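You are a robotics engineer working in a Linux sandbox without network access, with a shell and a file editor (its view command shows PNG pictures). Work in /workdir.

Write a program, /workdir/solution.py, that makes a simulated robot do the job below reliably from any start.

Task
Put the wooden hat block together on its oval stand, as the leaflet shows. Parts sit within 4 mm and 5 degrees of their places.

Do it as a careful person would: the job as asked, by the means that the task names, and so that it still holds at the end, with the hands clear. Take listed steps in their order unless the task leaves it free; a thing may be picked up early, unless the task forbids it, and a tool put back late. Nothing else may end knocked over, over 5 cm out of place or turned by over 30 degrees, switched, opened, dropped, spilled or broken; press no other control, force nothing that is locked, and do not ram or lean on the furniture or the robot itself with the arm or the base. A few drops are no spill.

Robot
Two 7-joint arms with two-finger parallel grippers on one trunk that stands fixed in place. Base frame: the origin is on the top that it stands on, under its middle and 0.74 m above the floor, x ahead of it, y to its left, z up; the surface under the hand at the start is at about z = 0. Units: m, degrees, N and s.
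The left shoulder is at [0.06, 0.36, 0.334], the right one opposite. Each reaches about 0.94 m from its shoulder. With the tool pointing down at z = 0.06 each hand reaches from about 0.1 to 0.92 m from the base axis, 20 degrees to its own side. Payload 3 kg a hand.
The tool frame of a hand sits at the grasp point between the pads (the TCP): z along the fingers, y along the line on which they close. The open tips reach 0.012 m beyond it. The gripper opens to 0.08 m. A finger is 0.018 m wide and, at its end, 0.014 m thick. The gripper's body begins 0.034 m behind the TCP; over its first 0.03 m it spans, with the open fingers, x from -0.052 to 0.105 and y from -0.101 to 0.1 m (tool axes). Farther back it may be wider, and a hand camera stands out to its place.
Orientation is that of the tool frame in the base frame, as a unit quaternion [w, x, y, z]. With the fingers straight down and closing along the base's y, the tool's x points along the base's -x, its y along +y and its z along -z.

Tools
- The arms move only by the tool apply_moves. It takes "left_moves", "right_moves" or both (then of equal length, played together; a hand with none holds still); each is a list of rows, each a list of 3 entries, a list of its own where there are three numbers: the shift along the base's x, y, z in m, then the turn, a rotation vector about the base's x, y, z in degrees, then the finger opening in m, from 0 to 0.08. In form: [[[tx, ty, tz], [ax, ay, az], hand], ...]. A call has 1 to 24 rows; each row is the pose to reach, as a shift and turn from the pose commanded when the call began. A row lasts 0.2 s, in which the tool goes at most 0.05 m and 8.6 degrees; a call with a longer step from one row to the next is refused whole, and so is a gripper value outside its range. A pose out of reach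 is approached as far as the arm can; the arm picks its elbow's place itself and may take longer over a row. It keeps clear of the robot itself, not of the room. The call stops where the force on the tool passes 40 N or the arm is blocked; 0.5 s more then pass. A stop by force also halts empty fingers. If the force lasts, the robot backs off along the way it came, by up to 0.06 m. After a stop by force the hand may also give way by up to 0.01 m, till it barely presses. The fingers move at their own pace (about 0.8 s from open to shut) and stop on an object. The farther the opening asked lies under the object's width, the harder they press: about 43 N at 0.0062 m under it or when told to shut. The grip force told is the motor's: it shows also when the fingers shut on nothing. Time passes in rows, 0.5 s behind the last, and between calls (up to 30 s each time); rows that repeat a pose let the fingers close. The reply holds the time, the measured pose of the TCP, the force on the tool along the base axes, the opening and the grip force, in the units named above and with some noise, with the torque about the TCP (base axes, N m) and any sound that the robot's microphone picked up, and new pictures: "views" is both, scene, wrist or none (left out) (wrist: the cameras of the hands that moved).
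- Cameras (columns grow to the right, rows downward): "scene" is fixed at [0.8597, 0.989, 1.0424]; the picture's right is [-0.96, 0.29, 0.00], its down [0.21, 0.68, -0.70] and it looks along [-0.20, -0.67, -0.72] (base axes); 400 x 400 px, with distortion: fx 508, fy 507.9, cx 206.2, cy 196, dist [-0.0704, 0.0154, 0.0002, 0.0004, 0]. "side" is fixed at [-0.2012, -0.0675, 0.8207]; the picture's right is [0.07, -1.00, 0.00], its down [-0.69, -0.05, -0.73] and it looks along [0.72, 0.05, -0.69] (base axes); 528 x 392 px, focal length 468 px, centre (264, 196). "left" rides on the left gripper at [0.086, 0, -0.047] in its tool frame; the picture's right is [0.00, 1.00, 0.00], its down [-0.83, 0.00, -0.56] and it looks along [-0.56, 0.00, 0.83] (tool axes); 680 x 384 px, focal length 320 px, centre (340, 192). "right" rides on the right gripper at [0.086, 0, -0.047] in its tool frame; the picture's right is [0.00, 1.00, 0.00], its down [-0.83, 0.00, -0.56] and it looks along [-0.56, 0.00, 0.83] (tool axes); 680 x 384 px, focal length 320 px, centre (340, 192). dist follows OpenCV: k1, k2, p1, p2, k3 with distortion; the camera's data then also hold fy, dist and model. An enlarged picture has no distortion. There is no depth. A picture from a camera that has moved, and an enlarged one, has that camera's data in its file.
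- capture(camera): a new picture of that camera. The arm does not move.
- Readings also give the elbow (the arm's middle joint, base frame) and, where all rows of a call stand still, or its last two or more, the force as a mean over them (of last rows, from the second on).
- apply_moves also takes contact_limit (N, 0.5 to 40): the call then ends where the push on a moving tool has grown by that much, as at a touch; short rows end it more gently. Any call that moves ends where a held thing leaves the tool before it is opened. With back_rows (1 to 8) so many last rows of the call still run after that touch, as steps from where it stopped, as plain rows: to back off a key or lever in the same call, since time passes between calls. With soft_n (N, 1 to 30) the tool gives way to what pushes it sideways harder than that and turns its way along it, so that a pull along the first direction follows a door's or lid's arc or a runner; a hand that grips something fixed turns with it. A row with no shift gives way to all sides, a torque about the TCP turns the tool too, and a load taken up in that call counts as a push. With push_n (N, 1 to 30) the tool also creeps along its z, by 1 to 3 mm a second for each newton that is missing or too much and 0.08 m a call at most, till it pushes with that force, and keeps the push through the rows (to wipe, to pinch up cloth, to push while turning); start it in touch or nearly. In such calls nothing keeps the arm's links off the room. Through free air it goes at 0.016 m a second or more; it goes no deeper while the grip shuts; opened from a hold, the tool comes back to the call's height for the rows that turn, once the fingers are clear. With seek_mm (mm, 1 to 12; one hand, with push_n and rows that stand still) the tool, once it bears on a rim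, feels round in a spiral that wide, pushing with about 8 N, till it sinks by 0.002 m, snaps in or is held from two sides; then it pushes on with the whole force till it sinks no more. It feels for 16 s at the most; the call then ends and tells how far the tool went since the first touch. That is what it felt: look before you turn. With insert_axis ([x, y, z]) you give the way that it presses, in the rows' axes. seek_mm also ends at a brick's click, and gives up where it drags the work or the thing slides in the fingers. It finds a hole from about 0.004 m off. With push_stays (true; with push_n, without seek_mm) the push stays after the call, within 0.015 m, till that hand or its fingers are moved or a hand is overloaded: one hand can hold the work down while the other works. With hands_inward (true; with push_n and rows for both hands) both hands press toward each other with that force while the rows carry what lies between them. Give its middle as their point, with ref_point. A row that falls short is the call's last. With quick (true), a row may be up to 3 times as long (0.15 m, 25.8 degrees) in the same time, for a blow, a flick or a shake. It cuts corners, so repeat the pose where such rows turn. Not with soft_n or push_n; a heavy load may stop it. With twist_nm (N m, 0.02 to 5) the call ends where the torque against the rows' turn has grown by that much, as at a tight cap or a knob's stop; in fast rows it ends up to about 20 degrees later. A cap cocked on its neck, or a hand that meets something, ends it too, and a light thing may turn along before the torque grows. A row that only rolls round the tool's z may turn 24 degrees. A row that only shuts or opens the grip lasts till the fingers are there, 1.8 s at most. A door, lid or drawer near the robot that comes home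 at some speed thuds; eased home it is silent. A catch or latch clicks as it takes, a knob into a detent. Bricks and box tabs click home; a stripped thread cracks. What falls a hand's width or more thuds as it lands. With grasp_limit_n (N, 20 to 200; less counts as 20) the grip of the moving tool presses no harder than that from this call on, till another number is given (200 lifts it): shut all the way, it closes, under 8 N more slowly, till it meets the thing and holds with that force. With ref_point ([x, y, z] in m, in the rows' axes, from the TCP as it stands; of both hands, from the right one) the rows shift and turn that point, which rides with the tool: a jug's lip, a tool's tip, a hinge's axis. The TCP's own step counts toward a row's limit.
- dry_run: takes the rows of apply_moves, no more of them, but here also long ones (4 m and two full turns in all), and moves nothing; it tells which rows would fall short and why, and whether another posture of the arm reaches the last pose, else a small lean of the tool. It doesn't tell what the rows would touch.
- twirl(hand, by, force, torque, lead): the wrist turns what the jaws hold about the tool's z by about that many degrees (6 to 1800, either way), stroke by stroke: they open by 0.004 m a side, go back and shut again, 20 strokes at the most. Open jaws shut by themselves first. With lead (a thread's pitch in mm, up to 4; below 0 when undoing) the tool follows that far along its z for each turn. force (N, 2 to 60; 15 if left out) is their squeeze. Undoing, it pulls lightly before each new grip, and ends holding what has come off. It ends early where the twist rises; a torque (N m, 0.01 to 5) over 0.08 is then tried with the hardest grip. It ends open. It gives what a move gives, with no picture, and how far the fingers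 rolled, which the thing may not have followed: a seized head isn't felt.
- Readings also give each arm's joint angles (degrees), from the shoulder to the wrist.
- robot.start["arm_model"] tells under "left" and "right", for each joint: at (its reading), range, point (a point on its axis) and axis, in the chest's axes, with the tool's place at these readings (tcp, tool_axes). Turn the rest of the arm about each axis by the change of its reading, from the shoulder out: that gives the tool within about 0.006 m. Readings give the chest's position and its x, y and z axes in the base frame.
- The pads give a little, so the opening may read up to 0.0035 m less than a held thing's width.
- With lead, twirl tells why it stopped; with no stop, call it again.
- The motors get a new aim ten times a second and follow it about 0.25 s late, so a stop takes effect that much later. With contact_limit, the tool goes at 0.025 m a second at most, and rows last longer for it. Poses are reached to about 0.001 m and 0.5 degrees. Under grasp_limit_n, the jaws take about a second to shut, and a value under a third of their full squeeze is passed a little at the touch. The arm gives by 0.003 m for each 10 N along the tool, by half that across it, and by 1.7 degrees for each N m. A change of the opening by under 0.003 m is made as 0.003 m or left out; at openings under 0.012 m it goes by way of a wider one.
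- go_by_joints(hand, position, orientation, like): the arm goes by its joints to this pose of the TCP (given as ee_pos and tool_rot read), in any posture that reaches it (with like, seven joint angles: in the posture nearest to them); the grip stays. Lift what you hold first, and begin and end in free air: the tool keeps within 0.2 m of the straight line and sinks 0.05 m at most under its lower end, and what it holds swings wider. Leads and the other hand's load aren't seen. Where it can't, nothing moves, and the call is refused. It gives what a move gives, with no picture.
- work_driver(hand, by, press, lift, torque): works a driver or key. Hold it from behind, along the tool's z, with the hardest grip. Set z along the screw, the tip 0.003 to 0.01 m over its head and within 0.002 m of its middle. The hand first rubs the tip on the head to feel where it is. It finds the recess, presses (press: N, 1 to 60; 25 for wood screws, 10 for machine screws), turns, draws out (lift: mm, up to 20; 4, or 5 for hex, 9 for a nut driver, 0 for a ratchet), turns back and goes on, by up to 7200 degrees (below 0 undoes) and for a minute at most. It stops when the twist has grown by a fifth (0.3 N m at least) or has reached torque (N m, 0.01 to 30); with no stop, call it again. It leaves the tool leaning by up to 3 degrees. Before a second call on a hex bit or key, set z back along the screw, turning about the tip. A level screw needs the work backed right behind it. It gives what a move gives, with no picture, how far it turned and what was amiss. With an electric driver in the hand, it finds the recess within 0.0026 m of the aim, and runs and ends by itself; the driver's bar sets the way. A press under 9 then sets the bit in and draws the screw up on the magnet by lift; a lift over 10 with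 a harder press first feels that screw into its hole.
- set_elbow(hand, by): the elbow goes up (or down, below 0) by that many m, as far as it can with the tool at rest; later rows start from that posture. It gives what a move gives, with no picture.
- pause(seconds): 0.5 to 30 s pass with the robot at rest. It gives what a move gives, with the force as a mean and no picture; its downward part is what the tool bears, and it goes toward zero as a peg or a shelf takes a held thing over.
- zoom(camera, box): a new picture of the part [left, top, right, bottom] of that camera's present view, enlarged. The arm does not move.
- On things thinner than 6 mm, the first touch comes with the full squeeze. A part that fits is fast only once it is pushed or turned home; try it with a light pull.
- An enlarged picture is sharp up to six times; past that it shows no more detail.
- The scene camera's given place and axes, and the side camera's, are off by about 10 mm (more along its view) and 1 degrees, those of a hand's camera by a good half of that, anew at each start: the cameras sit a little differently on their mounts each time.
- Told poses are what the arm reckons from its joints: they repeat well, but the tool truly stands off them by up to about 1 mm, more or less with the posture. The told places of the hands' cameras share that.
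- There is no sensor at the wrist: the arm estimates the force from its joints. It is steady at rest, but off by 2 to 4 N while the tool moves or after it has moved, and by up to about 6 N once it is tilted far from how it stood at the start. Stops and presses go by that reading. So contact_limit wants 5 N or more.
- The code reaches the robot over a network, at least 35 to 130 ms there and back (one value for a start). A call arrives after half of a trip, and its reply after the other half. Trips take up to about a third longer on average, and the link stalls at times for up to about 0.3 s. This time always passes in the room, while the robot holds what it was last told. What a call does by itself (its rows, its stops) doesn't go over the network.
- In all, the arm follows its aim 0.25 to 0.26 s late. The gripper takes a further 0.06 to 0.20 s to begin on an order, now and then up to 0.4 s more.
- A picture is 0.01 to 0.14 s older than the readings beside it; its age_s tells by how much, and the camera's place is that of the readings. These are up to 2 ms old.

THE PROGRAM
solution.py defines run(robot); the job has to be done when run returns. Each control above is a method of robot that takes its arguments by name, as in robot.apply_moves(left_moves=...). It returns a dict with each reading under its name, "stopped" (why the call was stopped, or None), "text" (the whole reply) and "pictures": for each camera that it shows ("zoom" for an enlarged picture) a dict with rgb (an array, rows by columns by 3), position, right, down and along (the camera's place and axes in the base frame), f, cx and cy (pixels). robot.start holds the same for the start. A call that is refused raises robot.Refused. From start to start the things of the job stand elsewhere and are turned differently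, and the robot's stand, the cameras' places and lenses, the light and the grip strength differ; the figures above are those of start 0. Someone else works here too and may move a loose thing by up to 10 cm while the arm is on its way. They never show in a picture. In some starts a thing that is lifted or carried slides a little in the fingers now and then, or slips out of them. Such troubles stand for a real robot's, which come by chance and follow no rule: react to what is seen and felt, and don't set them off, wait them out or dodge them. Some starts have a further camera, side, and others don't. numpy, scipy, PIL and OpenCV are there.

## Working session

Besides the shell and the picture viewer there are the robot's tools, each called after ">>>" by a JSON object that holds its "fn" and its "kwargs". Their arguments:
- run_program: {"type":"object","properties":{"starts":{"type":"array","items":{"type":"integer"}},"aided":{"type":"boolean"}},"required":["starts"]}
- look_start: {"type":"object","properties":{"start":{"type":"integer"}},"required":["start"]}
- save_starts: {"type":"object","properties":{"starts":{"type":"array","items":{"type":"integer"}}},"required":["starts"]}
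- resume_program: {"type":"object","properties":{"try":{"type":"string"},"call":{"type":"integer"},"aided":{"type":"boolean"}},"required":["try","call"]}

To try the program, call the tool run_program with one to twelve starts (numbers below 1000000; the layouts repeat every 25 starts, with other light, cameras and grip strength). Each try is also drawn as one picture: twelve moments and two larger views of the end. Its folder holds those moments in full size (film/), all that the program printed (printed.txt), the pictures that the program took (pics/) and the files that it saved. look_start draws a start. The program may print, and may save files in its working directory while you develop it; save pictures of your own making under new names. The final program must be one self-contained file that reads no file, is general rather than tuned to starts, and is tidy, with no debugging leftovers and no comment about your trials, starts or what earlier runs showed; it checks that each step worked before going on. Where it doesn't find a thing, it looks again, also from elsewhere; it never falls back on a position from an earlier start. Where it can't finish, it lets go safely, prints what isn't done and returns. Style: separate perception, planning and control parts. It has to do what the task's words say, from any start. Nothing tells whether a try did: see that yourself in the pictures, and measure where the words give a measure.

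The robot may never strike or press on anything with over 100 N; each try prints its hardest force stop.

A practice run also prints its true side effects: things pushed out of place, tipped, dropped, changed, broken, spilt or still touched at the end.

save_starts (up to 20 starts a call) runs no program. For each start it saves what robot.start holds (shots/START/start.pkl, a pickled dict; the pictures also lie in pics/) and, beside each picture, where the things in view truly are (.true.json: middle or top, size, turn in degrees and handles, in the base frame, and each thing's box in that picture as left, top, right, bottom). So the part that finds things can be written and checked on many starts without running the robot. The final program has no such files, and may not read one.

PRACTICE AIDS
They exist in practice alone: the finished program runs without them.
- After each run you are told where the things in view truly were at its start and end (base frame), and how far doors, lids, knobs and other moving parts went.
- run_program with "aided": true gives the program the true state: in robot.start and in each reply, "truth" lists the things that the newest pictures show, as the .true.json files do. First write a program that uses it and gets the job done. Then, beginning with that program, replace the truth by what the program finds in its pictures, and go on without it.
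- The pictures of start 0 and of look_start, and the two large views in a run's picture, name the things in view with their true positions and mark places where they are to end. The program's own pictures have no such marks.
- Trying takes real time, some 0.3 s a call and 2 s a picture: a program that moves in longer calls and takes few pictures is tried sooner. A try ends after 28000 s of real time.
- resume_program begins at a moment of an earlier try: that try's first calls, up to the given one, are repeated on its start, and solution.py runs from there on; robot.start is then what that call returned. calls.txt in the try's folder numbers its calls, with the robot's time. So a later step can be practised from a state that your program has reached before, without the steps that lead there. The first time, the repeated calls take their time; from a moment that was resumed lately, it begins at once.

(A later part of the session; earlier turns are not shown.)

```bash
cd /workdir; cat src/d_grasps.py src/e_control.py
```

```text
# ======================================================================================
# Planning: how the parts can be held, and where they are to go
# ======================================================================================

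@dataclass(eq=False)
class Grasp:
    """The tool's pose in a part's frame, the part's width there, and how much less good than the best it is."""
    pose: np.ndarray
    width: float
    cost: float

    @property
    def entering(self):
        return min(self.width + 0.014, FULL_OPENING)

    @property
    def leaving(self):
        return min(self.width + 0.009, FULL_OPENING)

    @cached_property
    def points(self):
        return Gripper.points(self.entering)


def grasps_on(shape, point, closing, width, leans, give, cost=0.0, up=Z):
    """Grasps from above that lean about the closing axis, each as deep as it can go; up to give over the point."""
    upright = pose(point, np.c_[np.cross(closing, -up), closing, -up])
    fingers, body = np.vstack(Gripper.fingers(FULL_OPENING)), np.vstack(Gripper.BODY)
    for lean, flip in itertools.product(leans, (0, 180)):
        for rise in np.arange(0, give + 1e-4, 0.001):
            T = shifted(upright @ turn(Y, lean) @ turn(Z, flip), rise * up)
            if shape.distance(apply(T, body)).min() > 0.0045 and ((apply(T, fingers) - point) @ up).min() > -0.0121:
                yield Grasp(T, width, cost + abs(lean) / 30)
                break


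def lying_grasps(shape):
    """Grasps round the middle of a piece that lies on any of its four sides."""
    for up in (X, -X, Y, -Y):
        closing = np.cross(up, Z)
        width = np.ptp(shape.corners @ closing)
        yield from grasps_on(shape, (0, 0, 0.045), closing, width, (0, -20, 20), 0.025, cost=3.0, up=up)


def brim_grasps():
    a, b = np.mean([BRIM_INSIDE, BRIM_OUTSIDE], 0)
    for angle in np.radians(np.arange(-60, 61, 10)):
        across = unit([np.cos(angle) / a, np.sin(angle) / b, 0])
        point = arc(a, b, 0.0145, [angle])[0] - SEATS[BRIM.name]
        yield from grasps_on(BRIM, point, across, 0.042, (0, -15, 15), 0.003, cost=angle ** 2)


def long_grasps():
    yield from grasps_on(LONG, (0, 0, 0.074), Y, 0.05, (0, -9, 9, -18, 18), 0.008)


def short_grasps():
    yield from grasps_on(SHORT, (0, 0, 0.074), X, 0.054, (0, -9, 9), 0.007)
    yield from grasps_on(SHORT, (0, 0, 0.074), Y, 0.05, (0, -15, 15), 0.012, cost=0.5)
    for side in (-1, 1):
        yield from grasps_on(SHORT, (0, -0.011 * side, 0.07), X, 0.054, (30 * side, 45 * side, 55 * side), 0.012)
        yield from grasps_on(SHORT, (0.006 * side, 0, 0.07), Y, 0.05, (30 * side, 45 * side, 55 * side), 0.015)
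        yield from grasps_on(SHORT, (0, -0.005 * side, 0.068), X, 0.054, (70 * side, 83 * side), 0.005)
        yield from grasps_on(SHORT, (0.008 * side, 0, 0.07), Y, 0.05, (70 * side, 83 * side), 0.005)


def key_grasps():
    for yaw in range(0, 180, 30):
        yield from grasps_on(KEY, (0, 0, 0.1185), turn(Z, yaw)[:3, 0], 2 * KNOB_RADIUS, (0, -15, 15), 0.003)
    for side in (-1, 1):
        yield from grasps_on(KEY, (0, -0.012 * side, 0.075), X, 0.072, (35 * side, 45 * side, 55 * side), 0.02)
        yield from grasps_on(KEY, (0.018 * side, 0, 0.075), Y, 0.05, (35 * side, 45 * side, 55 * side), 0.02)
        yield from grasps_on(KEY, (0, -0.007 * side, 0.072), X, 0.072, (70 * side, 83 * side), 0.005)
        yield from grasps_on(KEY, (0.018 * side, 0, 0.072), Y, 0.05, (70 * side, 83 * side), 0.005)


GRASPS = {BRIM: list(brim_grasps()), LONG: list(long_grasps()),
          SHORT: [*short_grasps(), *lying_grasps(SHORT)], KEY: [*key_grasps(), *lying_grasps(KEY)]}


@dataclass
class Hold:
    """A part in a hand, with the tool's pose in the part's frame as last seen; astray if it no longer sits so."""
    hand: str
    part: Estimate
    grasp: np.ndarray
    planned: Grasp
    tries: int = 0
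    is_astray: bool = False

    @property
    def actual(self):
        """The grasp as it now is, for judging the room that the fingers need to let go."""
        return Grasp(self.grasp, self.planned.width - 0.005, 0.0)

    def slide_since(self, grasp):
        """How far the part has slid or swung between the pads; a degree counts as a millimetre."""
        distance, angle = gap_between(grasp, self.grasp)
        return max(distance, angle / 1000)


@dataclass(eq=False)
class Goal:
    """A place for a part: a seat in the stand's frame, or else a spot on the board in the base frame."""
    shape: Shape
    pose: np.ndarray
    on_stand: bool = True


class Assembly:
    """The hat block's progress, and the way into each seat."""

    # The steps of a part into its seat, in its own frame. Crown pieces go down with room and are then pushed outward.
    WAYS = {BRIM: [(0.003, 0, 0.039), (0.003, 0, 0.0255), (0.0003, 0, 0.0245), (0, 0, 0.002), (0, 0, 0)],
            LONG: [(0, -0.009, 0.04), (0, -0.009, 0.0025), (0, 0.001, 0.002), (0, 0.001, 0)],
            SHORT: [(-0.008, 0, 0.111), (-0.008, 0, 0.0025), (0.001, 0, 0.002), (0.001, 0, 0)],
            KEY: [(0, 0, 0.111), (0, 0, 0.002), (0, 0, 0)]}
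    WAY_DOWN = [(0, 0, 0.015), (0, 0, 0)]
    GUIDES = {BRIM: (), LONG: (BRIM,), SHORT: (LONG,), KEY: (LONG, SHORT)}

    def __init__(self, scene):
        self.scene = scene
        self.seats = {shape: [Goal(shape, turn(Z, yaw) @ pose(SEATS[shape.name] + STAND_TOP * Z)) for yaw in (0, 180)]
                      for shape in self.WAYS}
        self.confirmed = {}

    def misfit(self, part, seat):
        middle = pose(part.shape.middle)
        return gap_between(part.pose @ middle, self.scene.stand.pose @ seat.pose @ middle)

    def seat_of(self, part):
        """The seat that a part is in. A confirmed one has to be clearly out, since looks from afar are less sharp."""
        if part.pose is not None and self.scene.stand.pose is not None:
            leeway = 1.7 if part in self.confirmed else 1
            for seat in self.seats[part.shape]:
                distance, angle = self.misfit(part, seat)
                if distance < 0.0035 * leeway and angle < 4 * leeway:
                    return seat
        return None

    def confirm(self):
        """Notes the parts that have just been seen in their seats, with their poses on the stand."""
        self.confirmed = {part: seat.pose for part in self.scene.parts if (seat := self.seat_of(part))}

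    def is_upset(self):
        return not all(map(self.seat_of, self.confirmed))

    def loose(self):
        return [part for part in self.scene.parts if not self.seat_of(part)]

    def movable(self):
        """The found parts that may be taken: the loose ones, and any that are in their seats ahead of their turn."""
        loose = self.loose()
        return [part for i, part in enumerate(self.scene.parts) if part.pose is not None
                and (part in loose or any(earlier in loose for earlier in self.scene.parts[:i]
                                          if earlier.shape is not part.shape))]

    def due(self):
        """The parts that the leaflet's present step still lacks."""
        loose = self.loose()
        return [part for part in loose if part.shape is loose[0].shape]

    def free_seats(self, shape):
        taken = [self.seat_of(part) for part in self.scene.parts]
        return [seat for seat in self.seats[shape] if seat not in taken]

    def vacancies(self):
        """The seats in which a missing part could be."""
        if self.scene.stand.pose is None:
            return []
        return [Estimate(shape, self.scene.stand.pose @ seat.pose)
                for shape in self.seats for seat in self.free_seats(shape)
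                if any(part.shape is shape and part.pose is None for part in self.scene.parts)]

    def frame(self, shape):
        """The stand's pose, as it is shown by the seated parts that this shape has to fit between."""
        stand = self.scene.stand.pose
        twists = [twist_between(stand, part.pose @ inverse(seat.pose)) for part in self.scene.parts
                  if part.shape in self.GUIDES[shape] and (seat := self.seat_of(part))]
        return nudged(stand, np.mean(twists or [np.zeros(6)], 0) * [1, 1, 0, 0, 0, 1])

    def way(self, goal):
        """The part's poses from just over the goal down into it."""
        if goal.on_stand:
            return np.array([self.frame(goal.shape) @ goal.pose @ pose(step) for step in self.WAYS[goal.shape]])
        return np.array([shifted(goal.pose, step) for step in self.WAY_DOWN])


# ======================================================================================
# Control: the robot's readings and moves
# ======================================================================================

class Setback(Exception):
    """A step didn't work; the job goes on from a fresh look."""


class Refusal(Setback):
    """The robot didn't take on a call, and nothing has moved."""


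class Body:
    """The robot, with poses in place of its rows and readings."""

    ROWS_PER_CALL = 20

    def __init__(self, robot):
        self.robot, self.state = robot, robot.start
        chest = pose(self.state["chest position"], np.array(self.state["chest axes"]).T)
        self.chains = {hand: Chain(self.state["arm_model"][hand], chest) for hand in HANDS}
        self.openings = dict.fromkeys(HANDS, FULL_OPENING)

    def call(self, control, **arguments):
        try:
            reply = getattr(self.robot, control)(**arguments)
        except self.robot.Refused as refusal:
            raise Refusal(f"{control} was refused: {refusal}")
        self.state = {**self.state, **reply}
        return reply

    def tool(self, hand):
        w, x, y, z = self.state[hand + "_tool_rot"]
        return pose(self.state[hand + "_ee_pos"], Rotation.from_quat([x, y, z, w]).as_matrix())

    def joints(self, hand):
        return np.array(self.state[hand + "_joint angles"])

    def width(self, hand):
        return self.state[hand + "_width"]

    def force(self, hand):
        return np.array(self.state[hand + "_wrist_force"])

    def clouds(self, hand):
        return self.chains[hand].clouds(self.joints(hand), self.width(hand))

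    def move(self, hand, poses, step=0.03, **options):
        """Takes the tool through the poses in straight lines; tells why it stopped early, if it did."""
        path = [self.tool(hand)] + in_steps([self.tool(hand), *poses], step, 250 * step)
        for first in range(0, len(path) - 1, self.ROWS_PER_CALL):
            twists = [twist_between(path[first], T) for T in path[first + 1:first + 1 + self.ROWS_PER_CALL]]
            rows = [[t[:3].tolist(), np.degrees(t[3:]).tolist(), self.openings[hand]] for t in twists]
            stopped = self.call("apply_moves", **{hand + "_moves": rows}, **options)["stopped"]
            if stopped:
                return stopped
        return None

    def set_opening(self, hand, opening):
        self.call("apply_moves", **{hand + "_moves": [[[0, 0, 0], [0, 0, 0], opening]] * 3})
        self.openings[hand] = opening

    def picture(self, hand, of=None):
        """A new picture of the hand's camera; enlarged to show the given points, if there are any."""
        if of is None:
            return self.call("capture", camera=hand)["pictures"][hand]
        lens = self.robot.start["pictures"][hand]
        size, local = np.array(lens["rgb"].shape[1::-1]), apply(inverse(self.tool(hand) @ CAMERA_ON_TOOL), of)
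        pixels = local[:, :2] / local[:, 2:] * lens["f"] + [lens["cx"], lens["cy"]]
        box = np.clip([pixels.min(0) - 8, pixels.max(0) + 8], 0, size)
        return self.call("zoom", camera=hand, box=np.int32(box).ravel().tolist())["pictures"]["zoom"]

    def swing(self, hand, q):
        """Takes the arm to a posture by its joints; tells whether the robot took that on."""
        T = self.chains[hand].forward(q)[2][0]
        x, y, z, w = Rotation.from_matrix(T[:3, :3]).as_quat()
        try:
            stopped = self.call("go_by_joints", hand=hand, position=T[:3, 3].tolist(), orientation=[w, x, y, z],
                                like=q.tolist())["stopped"]
        except Refusal:
            return False
        if stopped or gap_between(self.tool(hand), T)[0] > 0.02:
            raise Setback(f"the {hand} arm didn't arrive: {stopped}")
        return True
```

```bash
cd /workdir; cat src/d_righting.py; cat dev/rec.py dev/log.py dev/drop.py dev/sum.py dev/chk.py
```

```text
# ======================================================================================
# Planning: what the jaws can't take is pushed with the shut fingertips. A long piece on its
# side is too wide for them: it goes with its foot against the board's edge, and up over that
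# ======================================================================================

@dataclass(eq=False)
class Push:
    """The poses that a part goes through, and for each way of pointing the shut fingers, those of the tool.

    The tool's poses from the level one on are the arc that tips the part up, if the push ends with that.
    """
    motion: np.ndarray
    tools: np.ndarray
    level: int

    @property
    def tips_up(self):
        return self.tools.shape[1] > self.level


@dataclass
class Stroke:
    """A push as one arm is to make it, and where that leaves the part."""
    hand: str
    posture: np.ndarray
    tools: np.ndarray
    arc: np.ndarray
    result: np.ndarray


class Resting:
    """A part in one way of resting, and how a fingertip can push it.

    Its poses are those of a level frame on the floor under its centre of mass.
    A spot to push on is the heading of the push, and how far to the left of the centre of mass it acts.
    """

    RUN_UP = 0.012
    OVERRUN = 0.005
    FIST = Gripper.points(0.0)
    POINTINGS = [turn(Z, bearing) @ turn(Y, lean) @ turn(Z, roll) @ TOOL_DOWN for roll in range(0, 360, 30)
                 for bearing, lean in [(0, 0), *itertools.product(range(0, 360, 45), (18, 34, 50))]]

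    def __init__(self, shape, rest, height, spots):
        """Takes the part's pose in that frame, and the height and the spots to push at."""
        self.rest, self.height, self.spots = rest, height, spots
        self.solid = Solid(apply(rest, shape.corners))
        self.skin = self.solid.skin(0.015)
        self.base = self.skin[self.skin[:, 2] < BOARD_TOP + 0.002]

    def _touching(self, T, ahead):
        """The tool brought up to the part from behind T; None unless a finger's back meets it, clear of the pads."""
        T = shifted(T, -0.15 * ahead)
        T = shifted(T, min(self.solid.entry(apply(T, self.FIST), ahead), 0.3) * ahead)
        gaps = self.solid.distance(apply(T, self.FIST))
        pads, body = np.abs(self.FIST[:, 1]) < 0.0075, self.FIST[:, 2] < -0.03
        return T if gaps[pads].min() > 0.0015 and gaps[body].min() > 0.004 else None

    def _fingertip(self, T, ahead):
        """The foremost and lowest point of the fingers, in the tool's frame."""
        tips = self.FIST[self.FIST[:, 2] > 0.011]
        reach = apply(T, tips) @ (ahead - Z)
        return tips[reach > reach.max() - 0.001].mean(0)

    @cached_property
    def touches(self):
        touches = {}
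        for bearing, side in self.spots:
            ahead, left = turn(Z, bearing)[:3, :2].T
            point = side * left + self.height * Z
            tools = [shifted(T, point - apply(T, self._fingertip(T, ahead))) for T in self.POINTINGS]
            tools = [self._touching(T, ahead) for T in tools if apply(T, self.FIST)[:, 2].min() > 0.004]
            touches[bearing, side] = np.reshape([T for T in tools if T is not None], (-1, 4, 4))
        return touches

    def push(self, spot, motion, touches=None, beyond=OVERRUN):
        """The tool runs up to the spot, goes along with the part, and a little beyond."""
        ahead = turn(Z, spot[0])[:3, 0]
        path = np.array([pose(-self.RUN_UP * ahead), *motion, motion[-1] @ pose(beyond * ahead)])
        return Push(np.array(motion), path @ (self.touches[spot] if touches is None else touches)[:, None], len(path))


class Lying(Resting):
    """The long piece on its flat or its curved side, with its frame's x toward its foot."""

    FOOT = 0.048
    FEEL = 0.011
    TIPPINGS = np.linspace(0, 84, 13)
    CROWN = (0, 0)
    SPOTS = [CROWN, (0, -0.035), (0, 0.035), (90, 0), (-90, 0), *((180, y) for y in (0, -0.02, 0.02, -0.055, 0.055))]

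    def __init__(self, up, height, gyration):
        """Takes the way that its curved side faces, the height to push at, and how widely its weight is spread."""
        super().__init__(LONG, pose((self.FOOT, 0, LONG.high[1]), np.c_[-up * Y, up * Z, -X]), height, self.SPOTS)
        self.gyration = gyration

    @cached_property
    def slides(self):
        """A push beside the centre of mass turns the piece about a point on the other side of it."""
        pushes = []
        for (bearing, side), length in itertools.product(self.spots, (0.025, 0.06)):
            left = turn(Z, bearing)[:3, 1]
            pivot = -self.gyration ** 2 / (side or 1e-5) * left
            lever = self.touches[bearing, side][:, :2, 3].mean(0) - pivot[:2]
            angle = np.degrees(length / np.linalg.norm(lever)) * np.sign(pivot @ left)
            pushes.append(self.push((bearing, side), [spun(np.eye(4), pivot, a) for a in np.linspace(0, angle, 4)]))
        return pushes

    @cached_property
    def tipping(self):
        return np.array([spun(np.eye(4), self.FOOT * X + BOARD_TOP * Z, angle, Y) for angle in self.TIPPINGS])

    def _arc(self, first):
        """The fingertip lifts the crown round, while the tool leans ahead as little as will keep the pads clear."""
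        tip = apply(first, self._fingertip(first, X))
        for lean in range(0, 61, 10):
            turns = self.TIPPINGS * (lean / self.TIPPINGS[-1] - 1)
            touching = (self._touching(spun(first, tip, angle, Y), X) for angle in turns[::-1])
            touching = list(itertools.takewhile(lambda T: T is not None, touching))
            if len(touching) == len(turns):
                return self.tipping @ touching[::-1]
        return None

    @cached_property
    def arcs(self):
        return np.array([path for path in map(self._arc, self.touches[self.CROWN]) if path is not None])

    def tip_up(self, motion):
        """A push on the crown that brings the foot flush with the edge, and then tips the piece up."""
        push, flush = self.push(self.CROWN, motion, self.arcs[:, 0], self.FEEL), motion[-1]
        return Push(np.vstack([motion, flush @ self.tipping]), np.hstack([push.tools, flush @ self.arcs]), push.level)


class Pusher:
    """Tells which pushes a part has room for, and how an arm can make them."""

    COARSE_FIST = thinned(Resting.FIST, 0.012)

    def __init__(self, planner, part, resting):
        self.planner, self.scene, self.part, self.resting = planner, planner.scene, part, resting
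        self.rooms = {hand: planner.router.room(hand, (part,), other_at_home=True) for hand in HANDS}
        self.obstacles = Room([thing for thing in self.scene.found() if thing not in (part, self.scene.board)],
                              [MAST] + [Solid(planner.router.body.clouds(hand)[0]) for hand in HANDS])

    def _on_board(self, points):
        """How far inside the board's outline the points are."""
        return (BOARD.high[:2] - np.abs(apply(inverse(self.scene.board.pose), points)[..., :2])).min(-1)

    def _has_way(self, start, push):
        """Whether the part stays on the table, meets nothing, and doesn't have to climb onto the board."""
        poses = start @ push.motion
        gaps = self.obstacles.clearance_at(shifted(poses, 0.008 * Z), self.resting.skin)
        overlaps = np.array([self._on_board(apply(T, self.resting.base)).max() for T in poses])
        if self._on_board(start[:3, 3]) < 0 and overlaps.max() > max(overlaps[0], 0) + 0.006 and not push.tips_up:
            return False
        overhangs = self.scene.table.distance(poses[:, :3, 3])
        return gaps.min() > min(0.005, gaps[0] - 0.001) and overhangs[-1] < max(-0.08, overhangs[0] - 0.01)

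    def _stroke(self, start, push):
        """The easiest way for an arm to make the push, or None."""
        if not len(push.tools) or not self._has_way(start, push):
            return None
        paths, options = start @ push.tools, []
        for hand, room in self.rooms.items():
            gaps = room.clearance_at(paths[:, [0, -1]], self.COARSE_FIST).reshape(-1, 2).min(1)
            clear = paths[gaps > 0.003]
            costs = self.planner.reach_costs(hand, clear[:, [0, -1]], room).reshape(-1, 2).sum(1) if len(clear) else []
            options += [(cost + path[0, 2, 2], hand, path) for cost, path in zip(costs, clear) if cost < np.inf]
        for _, hand, path in sorted(options, key=lambda option: option[0])[:10]:
            way = [*self.planner.approach(path[0]), *path, *self.planner.approach(path[-1])[::-1]]
            chain, room = self.planner.chains[hand], self.rooms[hand]
            (q,), _ = chain.postures(way[0])
            if (room.clearance_at(in_steps(way), Resting.FIST).min() > 0.003
                    and self.planner.strain_along(chain, q, way, room) < Planner.MOST_STRAIN):
                return Stroke(hand, q, *np.split(path, [push.level]), start @ push.motion[-1] @ self.resting.rest)
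        return None


class Nudger(Pusher):
    """Pushes a part that the jaws can't get at straight ahead, to where it can best be taken."""

    SPOTS = [(bearing, 0) for bearing in range(0, 360, 30)]
    MOST_NUDGES = 6

    def __init__(self, planner, part):
        middle, floor = apply(part.pose, part.shape.core[0]), apply(part.pose, part.shape.corners)[:, 2].min()
        self.start = pose([*middle[:2], floor]) @ turn(Z, heading(min(part.pose[:3, :3].T, key=lambda a: abs(a[2]))))
        super().__init__(planner, part, Resting(part.shape, inverse(self.start) @ part.pose, 0.022, self.SPOTS))

    @staticmethod
    def can_push(part):
        return part.shape is not BRIM and part.pose is not None

    def next_stroke(self):
        self.planner.grudges["nudges", self.part] += 1
        if self.planner.grudges["nudges", self.part] > self.MOST_NUDGES:
            return None
        pushes = [self.resting.push(spot, [pose(d * turn(Z, spot[0])[:3, 0]) for d in np.linspace(0, length, 5)])
                  for spot in self.SPOTS for length in (0.04, 0.09)]
        strokes = [stroke for push in pushes if (stroke := self._stroke(self.start, push))]
        return min(strokes, key=self._awkwardness, default=None)

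    def _awkwardness(self, stroke):
        """The cost of the third best way to take the part afterward; without three, how cramped its place is."""
        room = Room([thing for thing in self.scene.found() if thing is not self.part])
        costs = sorted(cost for cost, _, _ in self.planner.picks(self.part.shape, stroke.result, room))
        gap = self.obstacles.clearance(stroke.result[None, None, :3, 3], 0.15)[0]
        place = stroke.result[:2, 3]
        reach = min(np.linalg.norm(place - chain.shoulder[:2]) for chain in self.planner.chains.values())
        return costs[2] if len(costs) > 2 else 20 - len(costs) - gap + 3 * max(abs(reach - 0.5) - 0.1, 0)


class Righter(Pusher):
    """Searches for the fewest pushes that stand a lying long piece on the board."""

    FLAT_DOWN, CURVE_DOWN = Lying(1, 0.016, 0.05), Lying(-1, 0.03, 0.028)
    MOST_TRIALS = 900

    def __init__(self, planner, part):
        super().__init__(planner, part, self.FLAT_DOWN if part.pose[2, 1] > 0 else self.CURVE_DOWN)
        self.start = self._settled(pose(apply(part.pose, Lying.FOOT * Z)) @ turn(Z, heading(-part.pose[:3, 2])))
        halves = np.tile(BOARD.high[:2], 2)
        self.edges = [(self.scene.board.pose @ turn(Z, 90 * i) @ pose(-halves[i] * X), halves[i - 1]) for i in range(4)]

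    @staticmethod
    def is_lying(part):
        return part.shape is LONG and part.pose is not None and abs(part.pose[2, 1]) > 0.8

    def _settled(self, T):
        return shifted(T, (BOARD_TOP * (self._on_board(T[:3, 3]) > 0) - T[2, 3]) * Z)

    def _dockings(self, start):
        """With its foot near an edge, the push that brings it flush; a short one can tip the piece up too."""
        for edge, half in self.edges:
            local = inverse(edge) @ start
            yaw = heading(local[:3, 0])
            corner = apply(local, (Lying.FOOT, -np.sign(yaw) * self.resting.base[:, 1].max(), 0))
            gap = -corner[0] / np.cos(np.radians(yaw))
            touching = local @ pose(gap * X)
            flush = spun(touching, corner + gap * local[:3, 0], -yaw)
            if abs(yaw) < 25 and -0.004 < gap < 0.06 and abs(flush[1, 3]) < half - 0.04:
                motion = inverse(local) @ [local, touching, flush]
                yield self.resting.push(Lying.CROWN, motion)
                if abs(yaw) < 8 and gap < 0.015:
                    yield self.resting.tip_up(motion)

    def _berths(self, edge, half):
        """The poses against one of the board's edges from which the piece can be tipped up."""
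        poses = [edge @ pose((-Lying.FOOT, y, 0)) for y in np.arange(0.05 - half, half - 0.04, 0.03)]
        tip_up = self.resting.tip_up([np.eye(4)])
        return [T for T in poses if gap_between(T, self.start)[0] < 0.45 and self._stroke(T, tip_up)]

    @staticmethod
    def _to_go(T, berths):
        return min(distance + angle / 900 for distance, angle in (gap_between(T, berth) for berth in berths))

    @staticmethod
    def _cell(T):
        return (*np.round(T[:3, 3] / 0.012), round(heading(T[:3, 0]) / 8))

    def next_stroke(self):
        """The first push toward the nearest edge to tip the piece up at; edges that it had no way to come last."""
        grudges = self.planner.grudges
        edges = {i: berths for i, edge in enumerate(self.edges) if (berths := self._berths(*edge))}
        for i in sorted(edges, key=lambda i: (grudges["edge", i], self._to_go(self.start, edges[i]))):
            if stroke := self._first_stroke(edges[i]):
                return stroke
            grudges["edge", i] += 1
        return None

    def _first_stroke(self, berths):
        """The first push of the best series; one that was made twice from the same place isn't tried again."""
        order, seen, frontier, grudges = itertools.count(), set(), [], self.planner.grudges

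        def branch(start, pushes_so_far, first):
            for push in [*self._dockings(start), *self.resting.slides]:
                guess = -np.inf if push.tips_up else pushes_so_far + 35 * self._to_go(start @ push.motion[-1], berths)
                heapq.heappush(frontier, (guess, next(order), start, push, pushes_so_far + 1, first))

        branch(self.start, 0, None)
        for _ in range(self.MOST_TRIALS):
            if not frontier:
                break
            _, _, start, push, count, first = heapq.heappop(frontier)
            end = start @ push.motion[-1]
            cell, step = (self._cell(end), push.level), (self._cell(start), self._cell(end))
            if cell not in seen and grudges[step] < 2 and (stroke := self._stroke(start, push)):
                first = first or (stroke, step)
                if push.tips_up:
                    grudges[first[1]] += 1
                    return first[0]
                seen.add(cell)
                branch(self._settled(end), count, first)
        return None
import pickle as _pk, time as _tm
class Rec:
    def __init__(s,robot):
        s._r=robot; s.start=robot.start; s.Refused=robot.Refused; s.log=[]
    def __getattr__(s,name):
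        def f(**kw):
            t=_tm.time()
            try: r=getattr(s._r,name)(**kw)
            except s.Refused as e:
                s.log.append((name,kw,dict(refused=str(e)))); raise
            s.log.append((name,kw,dict(r,wall=_tm.time()-t))); return r
        return f
    def save(s): _pk.dump(dict(start=dict(s.start),log=s.log,notes=s.__dict__.get('notes')),open('rec.pkl','wb'))
import traceback as _tb
_L=open('log.txt','w')
def _log(*a): print(*a,file=_L,flush=True)
def _wrap(cls,name,after):
    f=getattr(cls,name)
    def g(self,*a,**k):
        t=_tm.time(); r=f(self,*a,**k); after(self,r,_tm.time()-t,*a,**k); return r
    setattr(cls,name,g)
def _n(th): return th.shape.name[:2]
def _call(self,r,t,control,**k):
    for l in r['text'].split('\n'):
        if 'leant' in l or 'out of reach' in l: print('NOTE',len(self.robot.log),l[:120])
    if control=='apply_moves':
        h='left' if 'left_moves' in k else 'right'; row=k[h+'_moves'][-1]
        _log(f"#{len(self.robot.log)} t{r['time_s']:.0f} {h[0]} {len(k[h+'_moves'])}r d{np.round(np.array(row[0])*1e3,1).tolist()} a{np.round(row[1],1).tolist()} o{row[2]*1e3:.0f} cl{k.get('contact_limit')} -> {np.round(np.array(r[h+'_ee_pos'])*1e3,1).tolist()} F{r[h+'_wrist_force']} w{r[h+'_width']*1e3:.1f} {('STOP '+r['stopped'][:70]) if r['stopped'] else ''} {r.get('sound') or ''}")
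    elif control=='go_by_joints': _log(f"#{len(self.robot.log)} swing {k['hand'][0]} {np.round(k['position'],2).tolist()}")
_wrap(Body,'call',_call)
_tr=Scene.track
def _track(self,views,held=None,only=False):
    t=_tm.time(); before={th:th.pose for th in self.found()}; _tr(self,views,held,only); o=f'  track {len(views)}v {_tm.time()-t:.1f}s '
    for th,T in before.items():
        if th.pose is None: o+=f'{_n(th)} LOST|'; continue
        c,s=support(views,th,self.found()); d,a=gap_between(T,th.pose)
        if c>15: o+=f"{'*' if held and held.part is th else ''}{_n(th)} {c} {s*100:.0f}% {d*1e3:.1f} {a:.1f}|"
    _log(o); _JOB[0].body.robot.notes.append((len(_JOB[0].body.robot.log),len(views),[th.pose for th in self.things],[m.pose for m in self.mounts.values()],[v.error.pose for v in views]))
Scene.track=_track
_wrap(Scene,'search',lambda s,r,t,v,h:_log(f'search {len(v)}v {t:.0f}s missing',[_n(x) for x in s.missing()]))
def _nt(s,r,t):
    _log(f'PLAN {t:.1f}s',r and f"{r.hand} {_n(r.part)} at {r.part.pose[:3,3].round(3).tolist()} grasp {r.grasp.pose[:3,3].round(3).tolist()} lean {angle_between(r.grasp.pose[:3,2],-Z):.0f} seat {r.goal.on_stand} {s.assembly.way(r.goal)[-1][:3,3].round(3).tolist()} q {r.posture.round().tolist()}")
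_wrap(Planner,'next_transfer',_nt)
_wrap(Job,'withdraw',lambda s,r,t:_log('WITHDRAWN'))
def _dl(s,r,t):
    o='SEATED '
    for p in s.scene.parts:
        if (seat:=s.assembly.seat_of(p)):
            tw=twist_between(np.eye(4),inverse(s.scene.stand.pose@seat.pose)@p.pose); o+=f'{_n(p)} {tw[0]*1e3:.1f} {tw[1]*1e3:.1f} {np.degrees(tw[5]):.1f}|'
    _log(o)
_wrap(Job,'deliver',_dl); _wrap(Job,'inspect',_dl)
_JOB=[]
_wrap(Job,'__init__',lambda s,r,t,robot:_JOB.append(s))
_run=run; _print=print
def print(*a,**k):
    _print(*a,**k)
    if 'file' not in k: _log('PRINT',*a)
def run(robot):
    robot=Rec(robot); robot.notes=[]; t=_tm.time()
    try: _run(robot)
    except Exception: print(_tb.format_exc()[-900:])
    _log(f'wall {_tm.time()-t:.0f}s calls {len(robot.log)}'); robot.save()
def _ns(s,r,t):
    _log(f'STROKE {t:.0f}s',s.start[:3,3].round(3).tolist(),round(heading(s.start[:3,0])),'FD' if s.resting is Righter.FLAT_DOWN else 'CD',r and f"{r.hand} {'TIP' if len(r.arc) else len(r.tools)} {r.tools[0,:3,3].round(3).tolist()} z{r.tools[0,:3,2].round(1).tolist()} => {apply(r.result,.048*Z).round(3).tolist()} {round(heading(-r.result[:3,2]))}")
_wrap(Righter,'next_stroke',_ns)
_wrap(Nudger,'next_stroke',_ns)
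import os as _os
_rng=np.random.default_rng(int.from_bytes(_os.urandom(4),'little'))
_drops=Counter(); _P={BRIM:0.5,LONG:0.3,SHORT:0.4,KEY:0.4}
_carry=Job.carry
def _dcarry(self,path):
    hold=self.hold; hand=hold.hand
    if _drops[hold.part]>=1 or sum(_drops.values())>=3 or not self.goal.on_stand or _rng.random()>_P[hold.part.shape]: return _carry(self,path)
    _drops[hold.part]+=1
    steps=in_steps([self.body.tool(hand),*path],0.025,6); k=int(len(steps)*(1-_rng.random()**1.6)); k=min(k,len(steps)-1)
    if k: _carry(self,steps[:k])
    _log('DROP',_n(hold.part),k,len(steps),hold.part.pose[:3,3].round(3).tolist())
    self.body.openings[hand]=min(hold.planned.width+0.012,0.08)
    rest=(steps[k:]+[steps[-1]]*3)[:3]
    self.body.move(hand,rest); self.body.move(hand,[shifted(self.body.tool(hand),0.04*Z)]); self.body.set_opening(hand,0.0)
    hold.part.pose=rest[-1]@inverse(hold.grasp); self.hold=None; self.scene.lose(hold.part)
    if self.body.width(hand)>0.005: self.body.set_opening(hand,0.08)
    raise Setback('DROPPED '+hold.part.shape.name)
Job.carry=_dcarry
def _sh(s,r,t,v):
    if t>1: _log(f'HEAPS {t:.0f}s missing',[_n(x) for x in s.missing()],[(_n(p),apply(p.pose,p.shape.middle).round(3).tolist(),round(angle_between(p.pose[:3,2],Z)),np.round(support(v,p,s.found()),2).tolist()) for p in s.parts if p.pose is not None and not p.flat])
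_wrap(Scene,'search_heaps',_sh)
import sys,glob,re
for f in sorted(glob.glob(f'/workdir/runs/{sys.argv[1]}*/log.txt')):
    L=open(f).read().split('\n'); o=f.split('/')[-2]+' '
    for l in L:
        if l.startswith('PLAN'):
            m=l.split(); o+=' '+(m[2][0].upper()+m[3]+('' if 'seat True' in l else '>park') if len(m)>3 else 'NONE')
        elif l.startswith('PRINT S'): o+='!'
        elif l.startswith('search'): o+=' S'+l.split('missing')[1].replace("'",'').replace(' ','').replace('[]','')
        elif 'STOP' in l and 'changed by as much' not in l: o+='#'
        elif re.match(r'#\d+ t\d+ . \d+r d\[0.0, 0.0, [1-9]\d+\.\d\].* o0 clNone',l) and ', 12.0]' not in l: o+='^'
        elif l.startswith('wall'): o+=' '+l.split()[1]
    print(o)
import numpy as np
D={
117:([.536,-.034,-5],[('b',.47,-.029,.042,175),('b',.603,-.041,.042,-5),('l',.533,-.085,.079,175),('l',.541,.015,.079,-5),('s',.474,-.028,.079,175),('s',.6,-.041,.079,-6),('k',.537,-.035,.089,-6)]),
118:([.52,.038,89],[('b',.519,-.029,.042,-91),('b',.521,.105,.042,89),('l',.47,.04,.079,89),('l',.571,.037,.079,-91),('s',.519,-.025,.079,-91),('s',.522,.102,.079,89),('k',.521,.038,.089,-92)]),
119:([.533,.07,91],[('b',.534,.003,.042,-89),('b',.532,.137,.042,91),('l',.483,.069,.079,92),('l',.584,.07,.079,-89),('s',.535,.006,.079,-89),('s',.532,.133,.079,91),('k',.534,.07,.089,-89)]),
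124:([.474,.022,89],[('b',.476,.088,.042,89),('b',.474,-.046,.042,-91),('l',.424,.022,.079,89),('l',.525,.02,.079,-90),('s',.475,.085,.079,89),('s',.474,-.043,.079,-90),('k',.475,.021,.089,90)]),
125:([.523,-.05,93],[('b',.527,-.117,.042,-87),('b',.52,.017,.042,93),('l',.575,-.047,.079,-87),('l',.473,-.053,.079,94),('s',.521,.014,.079,93),('s',.528,-.114,.079,-86),('k',.524,-.05,.089,-87)]),
126:([.553,-.012,4],[('b',.487,-.018,.042,-176),('b',.62,-.008,.042,4),('l',.557,-.064,.079,-175),('l',.55,.038,.079,4),('s',.616,-.008,.079,4),('s',.49,-.017,.079,-176),('k',.553,-.013,.089,-176)]),
127:([.525,.03,90],[('b',.526,-.037,.042,-90),('b',.526,.097,.042,90),('l',.577,.03,.079,-90),('l',.475,.029,.079,90),('s',.526,-.034,.079,-90),('s',.526,.094,.079,91),('k',.526,.03,.089,-90)]),
128:([.516,-.01,88],[('b',.514,-.077,.042,-92),('b',.52,.057,.042,88),('l',.466,-.008,.079,88),('l',.568,-.012,.079,-92),('s',.515,-.074,.079,-92),('s',.519,.054,.079,88),('k',.518,-.009,.089,-92)]),
129:([.531,-.034,89],[('b',.53,-.101,.042,-91),('b',.532,.033,.042,89),('l',.48,-.034,.079,89),('l',.582,-.035,.079,-91),('s',.531,.03,.079,90),('s',.53,-.099,.079,-91),('k',.532,-.034,.089,89)]),
130:([.53,-.023,87],[('b',.527,-.09,.042,-93),('b',.533,.044,.042,87),('l',.581,-.025,.079,-93),('l',.48,-.021,.079,87),('s',.527,-.087,.079,-93),('s',.534,.041,.079,87),('k',.53,-.023,.089,-93)]),
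133:([.513,.073,88],[('b',.511,.006,.042,-92),('b',.515,.14,.042,88),('l',.563,.071,.079,-92),('l',.462,.075,.079,88),('s',.515,.137,.079,88),('s',.51,.008,.079,-92),('k',.513,.073,.089,-92)]),
134:([.515,.08,87],[('b',.512,.013,.042,-93),('b',.519,.146,.042,88),('l',.566,.077,.079,-93),('l',.465,.081,.079,87),('s',.519,.143,.079,87),('s',.513,.016,.079,-93),('k',.516,.079,.089,87)]),
}
seat={'b':(.067,0,.042),'l':(0,.05,.079),'s':(.063,0,.079),'k':(0,0,.089)}
for n,((sx,sy,a),P) in D.items():
    e=[];an=[]
    for k,x,y,z,t in P:
        r=np.radians(t if abs((t-a+180)%360-180)<90 else t); 
        flip=abs((t-a+180)%360-180)>90
        A=np.radians(a+180*flip); R=np.array([[np.cos(A),-np.sin(A)],[np.sin(A),np.cos(A)]])
        p=R@np.array(seat[k][:2])+[sx,sy]
        e.append(np.linalg.norm([x-p[0],y-p[1],z-seat[k][2]])*1e3); an.append(abs((t-a+90)%180-90))
    print(n,np.round(e,1),max(an))
```

```bash
cd /workdir/dev; cp solution_066.py ../solution.py; cd ../runs; ls 067_start6 067_start10; grep -v '^#\|^  track' 067_start6/log.txt | cut -c1-260; echo ------; grep -v '^#\|^  track' 067_start10/log.txt | cut -c1-260 | head -70
```

```text
067_start10:
calls.txt
film
film.png
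log.txt
pics
printed.txt
rec.pkl
solution.py

067_start6:
calls.txt
film
film.png
log.txt
pics
printed.txt
rec.pkl
solution.py
search 8v 55s missing []
PLAN 9.7s left br at [0.483, -0.171, 0.012] grasp [0.046, 0.0, 0.014] lean 0 seat True [0.481, -0.029, 0.027] q [54.0, 36.0, -0.0, 84.0, -0.0, 60.0, -126.0]
DROP br 5 12 [0.482, -0.113, 0.047]
PRINT Setback: DROPPED brim half
WITHDRAWN
search 4v 1s missing []
PLAN 5.5s right br at [0.485, -0.297, 0.011] grasp [0.039, 0.033, 0.014] lean 0 seat True [0.479, 0.104, 0.027] q [3.0, -4.0, 0.0, 144.0, -0.0, 40.0, -20.0]
PRINT Setback: the brim half is no longer where it was
WITHDRAWN
search 4v 1s missing []
PLAN 4.6s right br at [0.535, -0.296, 0.011] grasp [0.039, -0.033, 0.014] lean 0 seat True [0.479, 0.104, 0.027] q [3.0, -7.0, 0.0, 147.0, -0.0, 40.0, 25.0]
SEATED br 0.4 -0.2 -0.1|
PLAN 2.2s left br at [0.483, -0.112, 0.021] grasp [0.031, -0.048, 0.014] lean 0 seat True [0.481, -0.028, 0.026] q [55.0, 26.0, -1.0, 99.0, -5.0, 62.0, -156.0]
SEATED br 0.9 0.4 0.2|br -0.1 1.1 0.5|
PLAN 0.6s right lo at [0.318, 0.258, 0.012] grasp [0.0, 0.0, 0.075] lean 0 seat True [0.532, 0.039, 0.027] q [64.0, 25.0, -1.0, 103.0, -8.0, 48.0, 39.0]
DROP lo 12 30 [0.339, 0.244, 0.033]
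PRINT Setback: DROPPED long crown piece
WITHDRAWN
search 4v 3s missing []
PLAN 0.8s right lo at [0.461, 0.313, 0.012] grasp [0.0, 0.0, 0.075] lean 0 seat True [0.43, 0.037, 0.026] q [59.0, 54.0, 0.0, 53.0, 0.0, 73.0, -30.0]
DROP lo 14 17 [0.445, 0.117, 0.076]
PRINT Setback: DROPPED long crown piece
WITHDRAWN
search 8v 21s missing ['lo']
search 16v 41s missing ['lo']
HEAPS 93s missing ['lo'] []
PLAN 1.3s right lo at [0.339, 0.246, 0.012] grasp [0.0, 0.0, 0.075] lean 0 seat True [0.532, 0.039, 0.026] q [64.0, 28.0, 0.0, 98.0, 0.0, 54.0, -16.0]
search 4v 7s missing ['lo']
search 8v 22s missing ['lo']
HEAPS 73s missing ['lo'] [('lo', [0.339, 0.245, 0.076], 0, [132.0, 0.94])]
PRINT Setback: the stand is no longer where it was
WITHDRAWN
search 4v 17s missing ['st', 'br', 'br', 'lo']
search 8v 14s missing ['st', 'br', 'br', 'lo']
HEAPS 56s missing ['st', 'br', 'lo'] [('br', [0.494, 0.027, 0.056], 8, [593.0, 0.57]), ('lo', [0.518, 0.039, 0.149], 14, [246.0, 0.94])]
PRINT Not done: can't find the stand, brim half, long crown piece. Not in place: brim half, brim half, long crown piece, long crown piece, short crown piece, short crown piece, key piece
wall 999s calls 251
------
search 8v 58s missing []
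PLAN 9.4s left br at [0.501, -0.238, 0.011] grasp [0.046, 0.0, 0.014] lean 0 seat True [0.511, -0.095, 0.027] q [56.0, 52.0, -0.0, 57.0, -0.0, 71.0, -128.0]
SEATED br 0.4 0.5 0.1|
PLAN 3.5s right br at [0.415, -0.421, 0.011] grasp [0.006, -0.074, 0.014] lean 0 seat True [0.519, 0.036, 0.026] q [-6.0, -9.0, -0.0, 149.0, 0.0, 40.0, -140.0]
DROP br 5 28 [0.413, -0.381, 0.031]
PRINT Setback: DROPPED brim half
WITHDRAWN
search 4v 1s missing []
PLAN 2.8s left br at [0.431, -0.339, 0.011] grasp [0.031, 0.048, 0.014] lean 0 seat True [0.519, 0.037, 0.026] q [65.0, 45.0, -0.0, 70.0, -0.0, 65.0, -67.0]
SEATED br 0.6 0.5 0.1|br 0.1 -0.8 -0.0|
PLAN 0.7s left lo at [0.517, 0.247, 0.012] grasp [0.0, 0.0, 0.075] lean 0 seat True [0.464, -0.027, 0.026] q [14.0, -2.0, -0.0, 141.0, 0.0, 41.0, -82.0]
PRINT Setback: the long crown piece slid in the fingers
WITHDRAWN
PRINT Setback: the long crown piece slipped out of the fingers
WITHDRAWN
search 4v 6s missing []
PLAN 0.5s right lo at [0.434, 0.289, 0.012] grasp [0.0, 0.0, 0.075] lean 0 seat True [0.566, -0.033, 0.026] q [60.0, 44.0, 0.0, 71.0, 0.0, 65.0, -35.0]
PRINT Setback: the long crown piece slid in the fingers
WITHDRAWN
PRINT Setback: the long crown piece slipped out of the fingers
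WITHDRAWN
search 8v 3s missing []
PLAN 8.6s None
STROKE 704s [0.432, 0.108, 0.011] 174 CD None
SEATED br 1.0 0.8 0.0|br -1.4 -0.8 -0.1|
PLAN 2.2s right sh at [0.612, 0.155, 0.013] grasp [0.0, 0.0, 0.075] lean 0 seat False [0.429, 0.342, 0.01] q [42.0, 50.0, 0.0, 60.0, 2.0, 73.0, -137.0]
PRINT Setback: the long crown piece is no longer where it was
WITHDRAWN
search 4v 21s missing ['sh']
search 8v 31s missing ['sh']
search 16v 70s missing ['sh']
HEAPS 41s missing ['sh'] [('lo', [0.436, 0.108, 0.053], 80, [935.0, 0.95]), ('lo', [0.574, 0.2, 0.036], 89, [815.0, 0.93])]
PLAN 0.6s None
STROKE 164s [0.432, 0.108, 0.011] 174 CD right 6 [0.362, 0.179, 0.053] z[-0.0, -0.0, -1.0] => [0.44, 0.104, 0.036] 138
search 4v 23s missing ['sh']
search 8v 30s missing ['sh']
search 16v 64s missing ['sh']
HEAPS 34s missing ['sh'] [('lo', [0.436, 0.11, 0.051], 81, [916.0, 0.95]), ('lo', [0.575, 0.201, 0.036], 89, [828.0, 0.93])]
PLAN 0.5s None
STROKE 36s [0.432, 0.11, 0.011] 172 CD right 6 [0.363, 0.183, 0.053] z[-0.0, -0.0, -1.0] => [0.44, 0.107, 0.036] 137
search 4v 22s missing ['sh']
search 8v 34s missing ['sh']
search 16v 59s missing ['sh']
HEAPS 41s missing ['sh'] [('lo', [0.435, 0.112, 0.05], 79, [954.0, 0.94]), ('lo', [0.575, 0.201, 0.036], 89, [828.0, 0.94])]
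PLAN 0.6s None
STROKE 16s [0.431, 0.112, 0.011] 171 CD left 6 [0.523, 0.126, 0.057] z[0.3, -0.0, -1.0] => [0.418, 0.11, 0.036] -152
search 8v 49s missing ['sh']
search 16v 55s missing ['sh']
HEAPS 36s missing ['sh'] [('lo', [0.417, 0.12, 0.04], 90, [895.0, 0.93]), ('lo', [0.574, 0.201, 0.036], 89, [826.0, 0.94])]
PLAN 0.6s None
STROKE 23s [0.413, 0.119, 0.011] -164 CD right 6 [0.484, 0.184, 0.053] z[0.0, -0.0, -1.0] => [0.402, 0.111, 0.036] -128
search 8v 37s missing ['sh']
search 16v 59s missing ['sh']
HEAPS 41s missing ['sh'] [('lo', [0.4, 0.113, 0.037], 90, [917.0, 0.93]), ('lo', [0.574, 0.201, 0.036], 89, [827.0, 0.94])]
PLAN 0.7s None
STROKE 13s [0.397, 0.11, 0.011] -132 CD None
STROKE 23s [0.571, 0.201, 0.011] 175 FD left 6 [0.489, 0.161, 0.039] z[-0.0, -0.0, -1.0] => [0.593, 0.205, 0.036] -157
search 4v 26s missing ['sh']
search 8v 43s missing ['sh']
search 16v 71s missing ['sh']
HEAPS 42s missing ['sh'] [('lo', [0.4, 0.113, 0.037], 90, [916.0, 0.93]), ('lo', [0.609, 0.204, 0.036], 89, [813.0, 0.94])]
PLAN 0.7s None
STROKE 9s [0.397, 0.11, 0.011] -132 CD None
STROKE 12s [0.605, 0.204, 0.011] -166 FD left 6 [0.68, 0.252, 0.034] z[-0.3, 0.2, -1.0] => [0.576, 0.188, 0.036] -139
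search 4v 26s missing ['sh']
search 8v 39s missing ['sh']
search 16v 66s missing ['sh']
HEAPS 47s missing ['sh'] [('lo', [0.4, 0.113, 0.037], 89, [919.0, 0.93]), ('lo', [0.568, 0.195, 0.036], 89, [814.0, 0.95])]
PLAN 0.7s None
STROKE 13s [0.397, 0.11, 0.011] -132 CD None
```

```bash
cd /workdir/dev; cat t67.py; echo ----; cat t68.py; echo ----; cat t70.py; echo; cat mkhook.py
```

```text
import pickle,sys,glob
from lib import *
for f in sorted(glob.glob('../runs/06[05]*/rec.pkl')):
    R=pickle.load(open(f,'rb')); st=R['start']
    class FR: start=st
    job=Job(FR); body=job.body; notes={n[0]:n for n in R['notes']}; res=[]
    for i,(name,kw,r) in enumerate(R['log']):
        if 'refused' not in r: body.state={**body.state,**r}
        n=notes.get(i+1)
        if not n or n[1]!=2 or name!='zoom': continue
        hand=other(kw['camera'])
        for t,T in zip(job.scene.things,n[2]): t.pose=T
        if body.state[hand+'_finger_force']<10 or body.width(hand)<0.015 or job.scene.stand.pose is None: continue
        tool=body.tool(hand)
        part=min((p for p in job.scene.parts if p.pose is not None),key=lambda p:p.shape.distance(apply(inverse(p.pose),tool[None,:3,3]))[0])
        g=inverse(part.pose)@tool
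        pl=min((q for q in GRASPS[part.shape] if abs(q.width-body.width(hand))<0.004),key=lambda q:gap_between(q.pose,g)[0]+gap_between(q.pose,g)[1]/500,default=None)
        if pl is None: continue
        hold=Hold(hand,part,g,pl)
        seat=min(job.assembly.seats[part.shape],key=lambda s:gap_between(job.assembly.way(s)[0],part.pose)[0])
        if gap_between(job.assembly.way(seat)[0],part.pose)[0]>0.05:
            seat=Goal(part.shape,pose([*part.pose[:2,3],BOARD_TOP])@turn(Z,heading(part.pose[:3,0])),False)
        ok=job.planner.can_lower(hold,seat); res.append(ok)
        if not ok: print('  no room',i+1,hand,part.shape.name,seat.on_stand,round(hold.slide_since(pl.pose),4))
    print(f.split('/')[2],len(res),sum(res))
----
import json,sys,pickle,time
from lib import *
from PIL import Image
from mont import mont
R='/workdir/runs/066_start143/pics/'
sc=Scene()
def V(n):
    j=json.load(open(R+n+'.json')); j['rgb']=np.array(Image.open(R+n+'.png').convert('RGB'))
    hand='right' if 'right' in n else 'left'
    v=View(j,sc.mounts[hand],[]); tool=v.told@inverse(CAMERA_ON_TOOL)
    v=View(j,sc.mounts[hand],[apply(tool,c) for c in Gripper.fingers(0.08 if hand=='left' or n<'030' else 0)]); v.name=n
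    return v
def show():
    for t in sc.things:
        if t.pose is not None: print('  ',t.shape.name,np.round(apply(t.pose,t.shape.middle),3),round(heading(t.pose[:3,0])),round(angle_between(t.pose[:3,2],Z)))
def draw(views,extra=(),centre=None,half=90,scale=2):
    ims=[]
    for v in views:
        im=cv2.resize(np.array(Image.open(R+v.name+'.png').convert('RGB')),None,fx=scale,fy=scale,interpolation=cv2.INTER_CUBIC)
        for t in [*sc.found(),*extra]:
            pts,_=edge_points(v,t,[*sc.found(),*extra])
            for x,y in v.project(apply(t.pose,pts)): cv2.circle(im,(int((x+.5)*scale),int((y+.5)*scale)),1,(0,255,0) if t in extra else (0,0,255),-1)
        c=(v.project(centre)*scale).astype(int); h=half*scale
        im=np.pad(im,((h,h),(h,h),(0,0))); ims.append(im[max(c[1],0):c[1]+2*h,max(c[0],0):c[0]+2*h])
    mont(ims,4,'../v/m.png',[v.name for v in views])
if __name__=='__main__':
    views=[V(n) for n in '005_left 007_left 010_left 012_left 016_right 018_right 021_right 023_right'.split()]
    sc.search(views); show()
    A=Assembly(sc); brims=sc.parts[:2]
    seat=min(A.seats[BRIM],key=lambda s:A.way(s)[-1][1,3])
    sc.assume(brims[0],A.way(seat)[-1],sc.SEATED,True)
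    sc.assume(brims[1],shifted(sc.stand.pose@[s for s in A.seats[BRIM] if s is not seat][0].pose,[-0.01,-0.05,0.05]),sc.ANYHOW); sc.lose(brims[1])
    pickle.dump(sc,open('/tmp/sc143.pkl','wb')) if 0 else None
    pickle.dump(([t.pose for t in sc.things],[t.flat for t in sc.things],[m.pose for m in sc.mounts.values()],sc.doubt,sc.last_seen[brims[1]],sc.table),open('/tmp/sc143.pkl','wb'))
    views=[V(n) for n in '087_left 089_left 092_left 094_left 098_right 100_right 102_right 105_right'.split()]
    sc.track(views); t=time.time(); sc.search(views,A.vacancies()); print(time.time()-t); show()
    draw(views,[],sc.stand.pose[:3,3]+0.03*Z)
----
from t69 import *
true=pickle.load(open('/tmp/true143.pkl','rb'))
views+=[V(n) for n in '109_left 111_left 114_left 116_left 119_right 122_right 124_right 126_right'.split()]
import t69; t69.views=views
rng=np.random.default_rng(1); part=sc.parts[1]
for k in range(6):
    sc.lose(part); d=np.r_[rng.normal(0,0.03,2),0.02]
    sc.last_seen[part]=pose(true[:3,3]+d)@turn(Z,96+rng.normal(0,10))
    t=time.time(); sc.search_heaps(views); print(d.round(3),round(time.time()-t),part.pose is not None and (np.round(gap_between(part.pose,true),3),np.round(support(views,part,sc.found()),2)))

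# mkhook.py RUN CALL: a hook that seeds a resumed job with the beliefs of a logged run
from t49 import *
run,call=sys.argv[1],int(sys.argv[2]); job=state(run,call); D=pickle.load(open(f'../runs/{run}/rec.pkl','rb'))
L=lambda T:None if T is None else np.round(T,6).tolist()
open('hook3.py','w').write(f'''
_init2=Job.__init__
def _seed(self,robot):
    robot.start=dict(robot.start); robot.start.setdefault('arm_model',{json.loads(json.dumps(D['start']['arm_model'],default=lambda a:a.tolist()))})
    robot.start['pictures']={{h:robot._r.capture(camera=h)['pictures'][h] for h in HANDS}}
    _init2(self,robot)
    for t,T in zip(self.scene.things,{[L(t.pose) for t in job.scene.things]}):
        if T is not None:
            T=np.array(T); T[:3,:3]=Rotation.from_matrix(T[:3,:3]).as_matrix()
            flat=T[2,2]>.9995; self.scene.assume(t,T,Scene.SEATED if flat else Scene.RELEASED,flat)
    for m,T in zip(self.scene.mounts.values(),{[L(m.pose) for m in job.scene.mounts.values()]}):
        T=np.array(T); T[:3,:3]=Rotation.from_matrix(T[:3,:3]).as_matrix(); self.scene.assume(m,T,spread(.0005,.05))
    self.assembly.confirm(); self.scene.table=Solid(np.array({L(job.scene.table.corners)}))
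Job.__init__=_seed
''')
```

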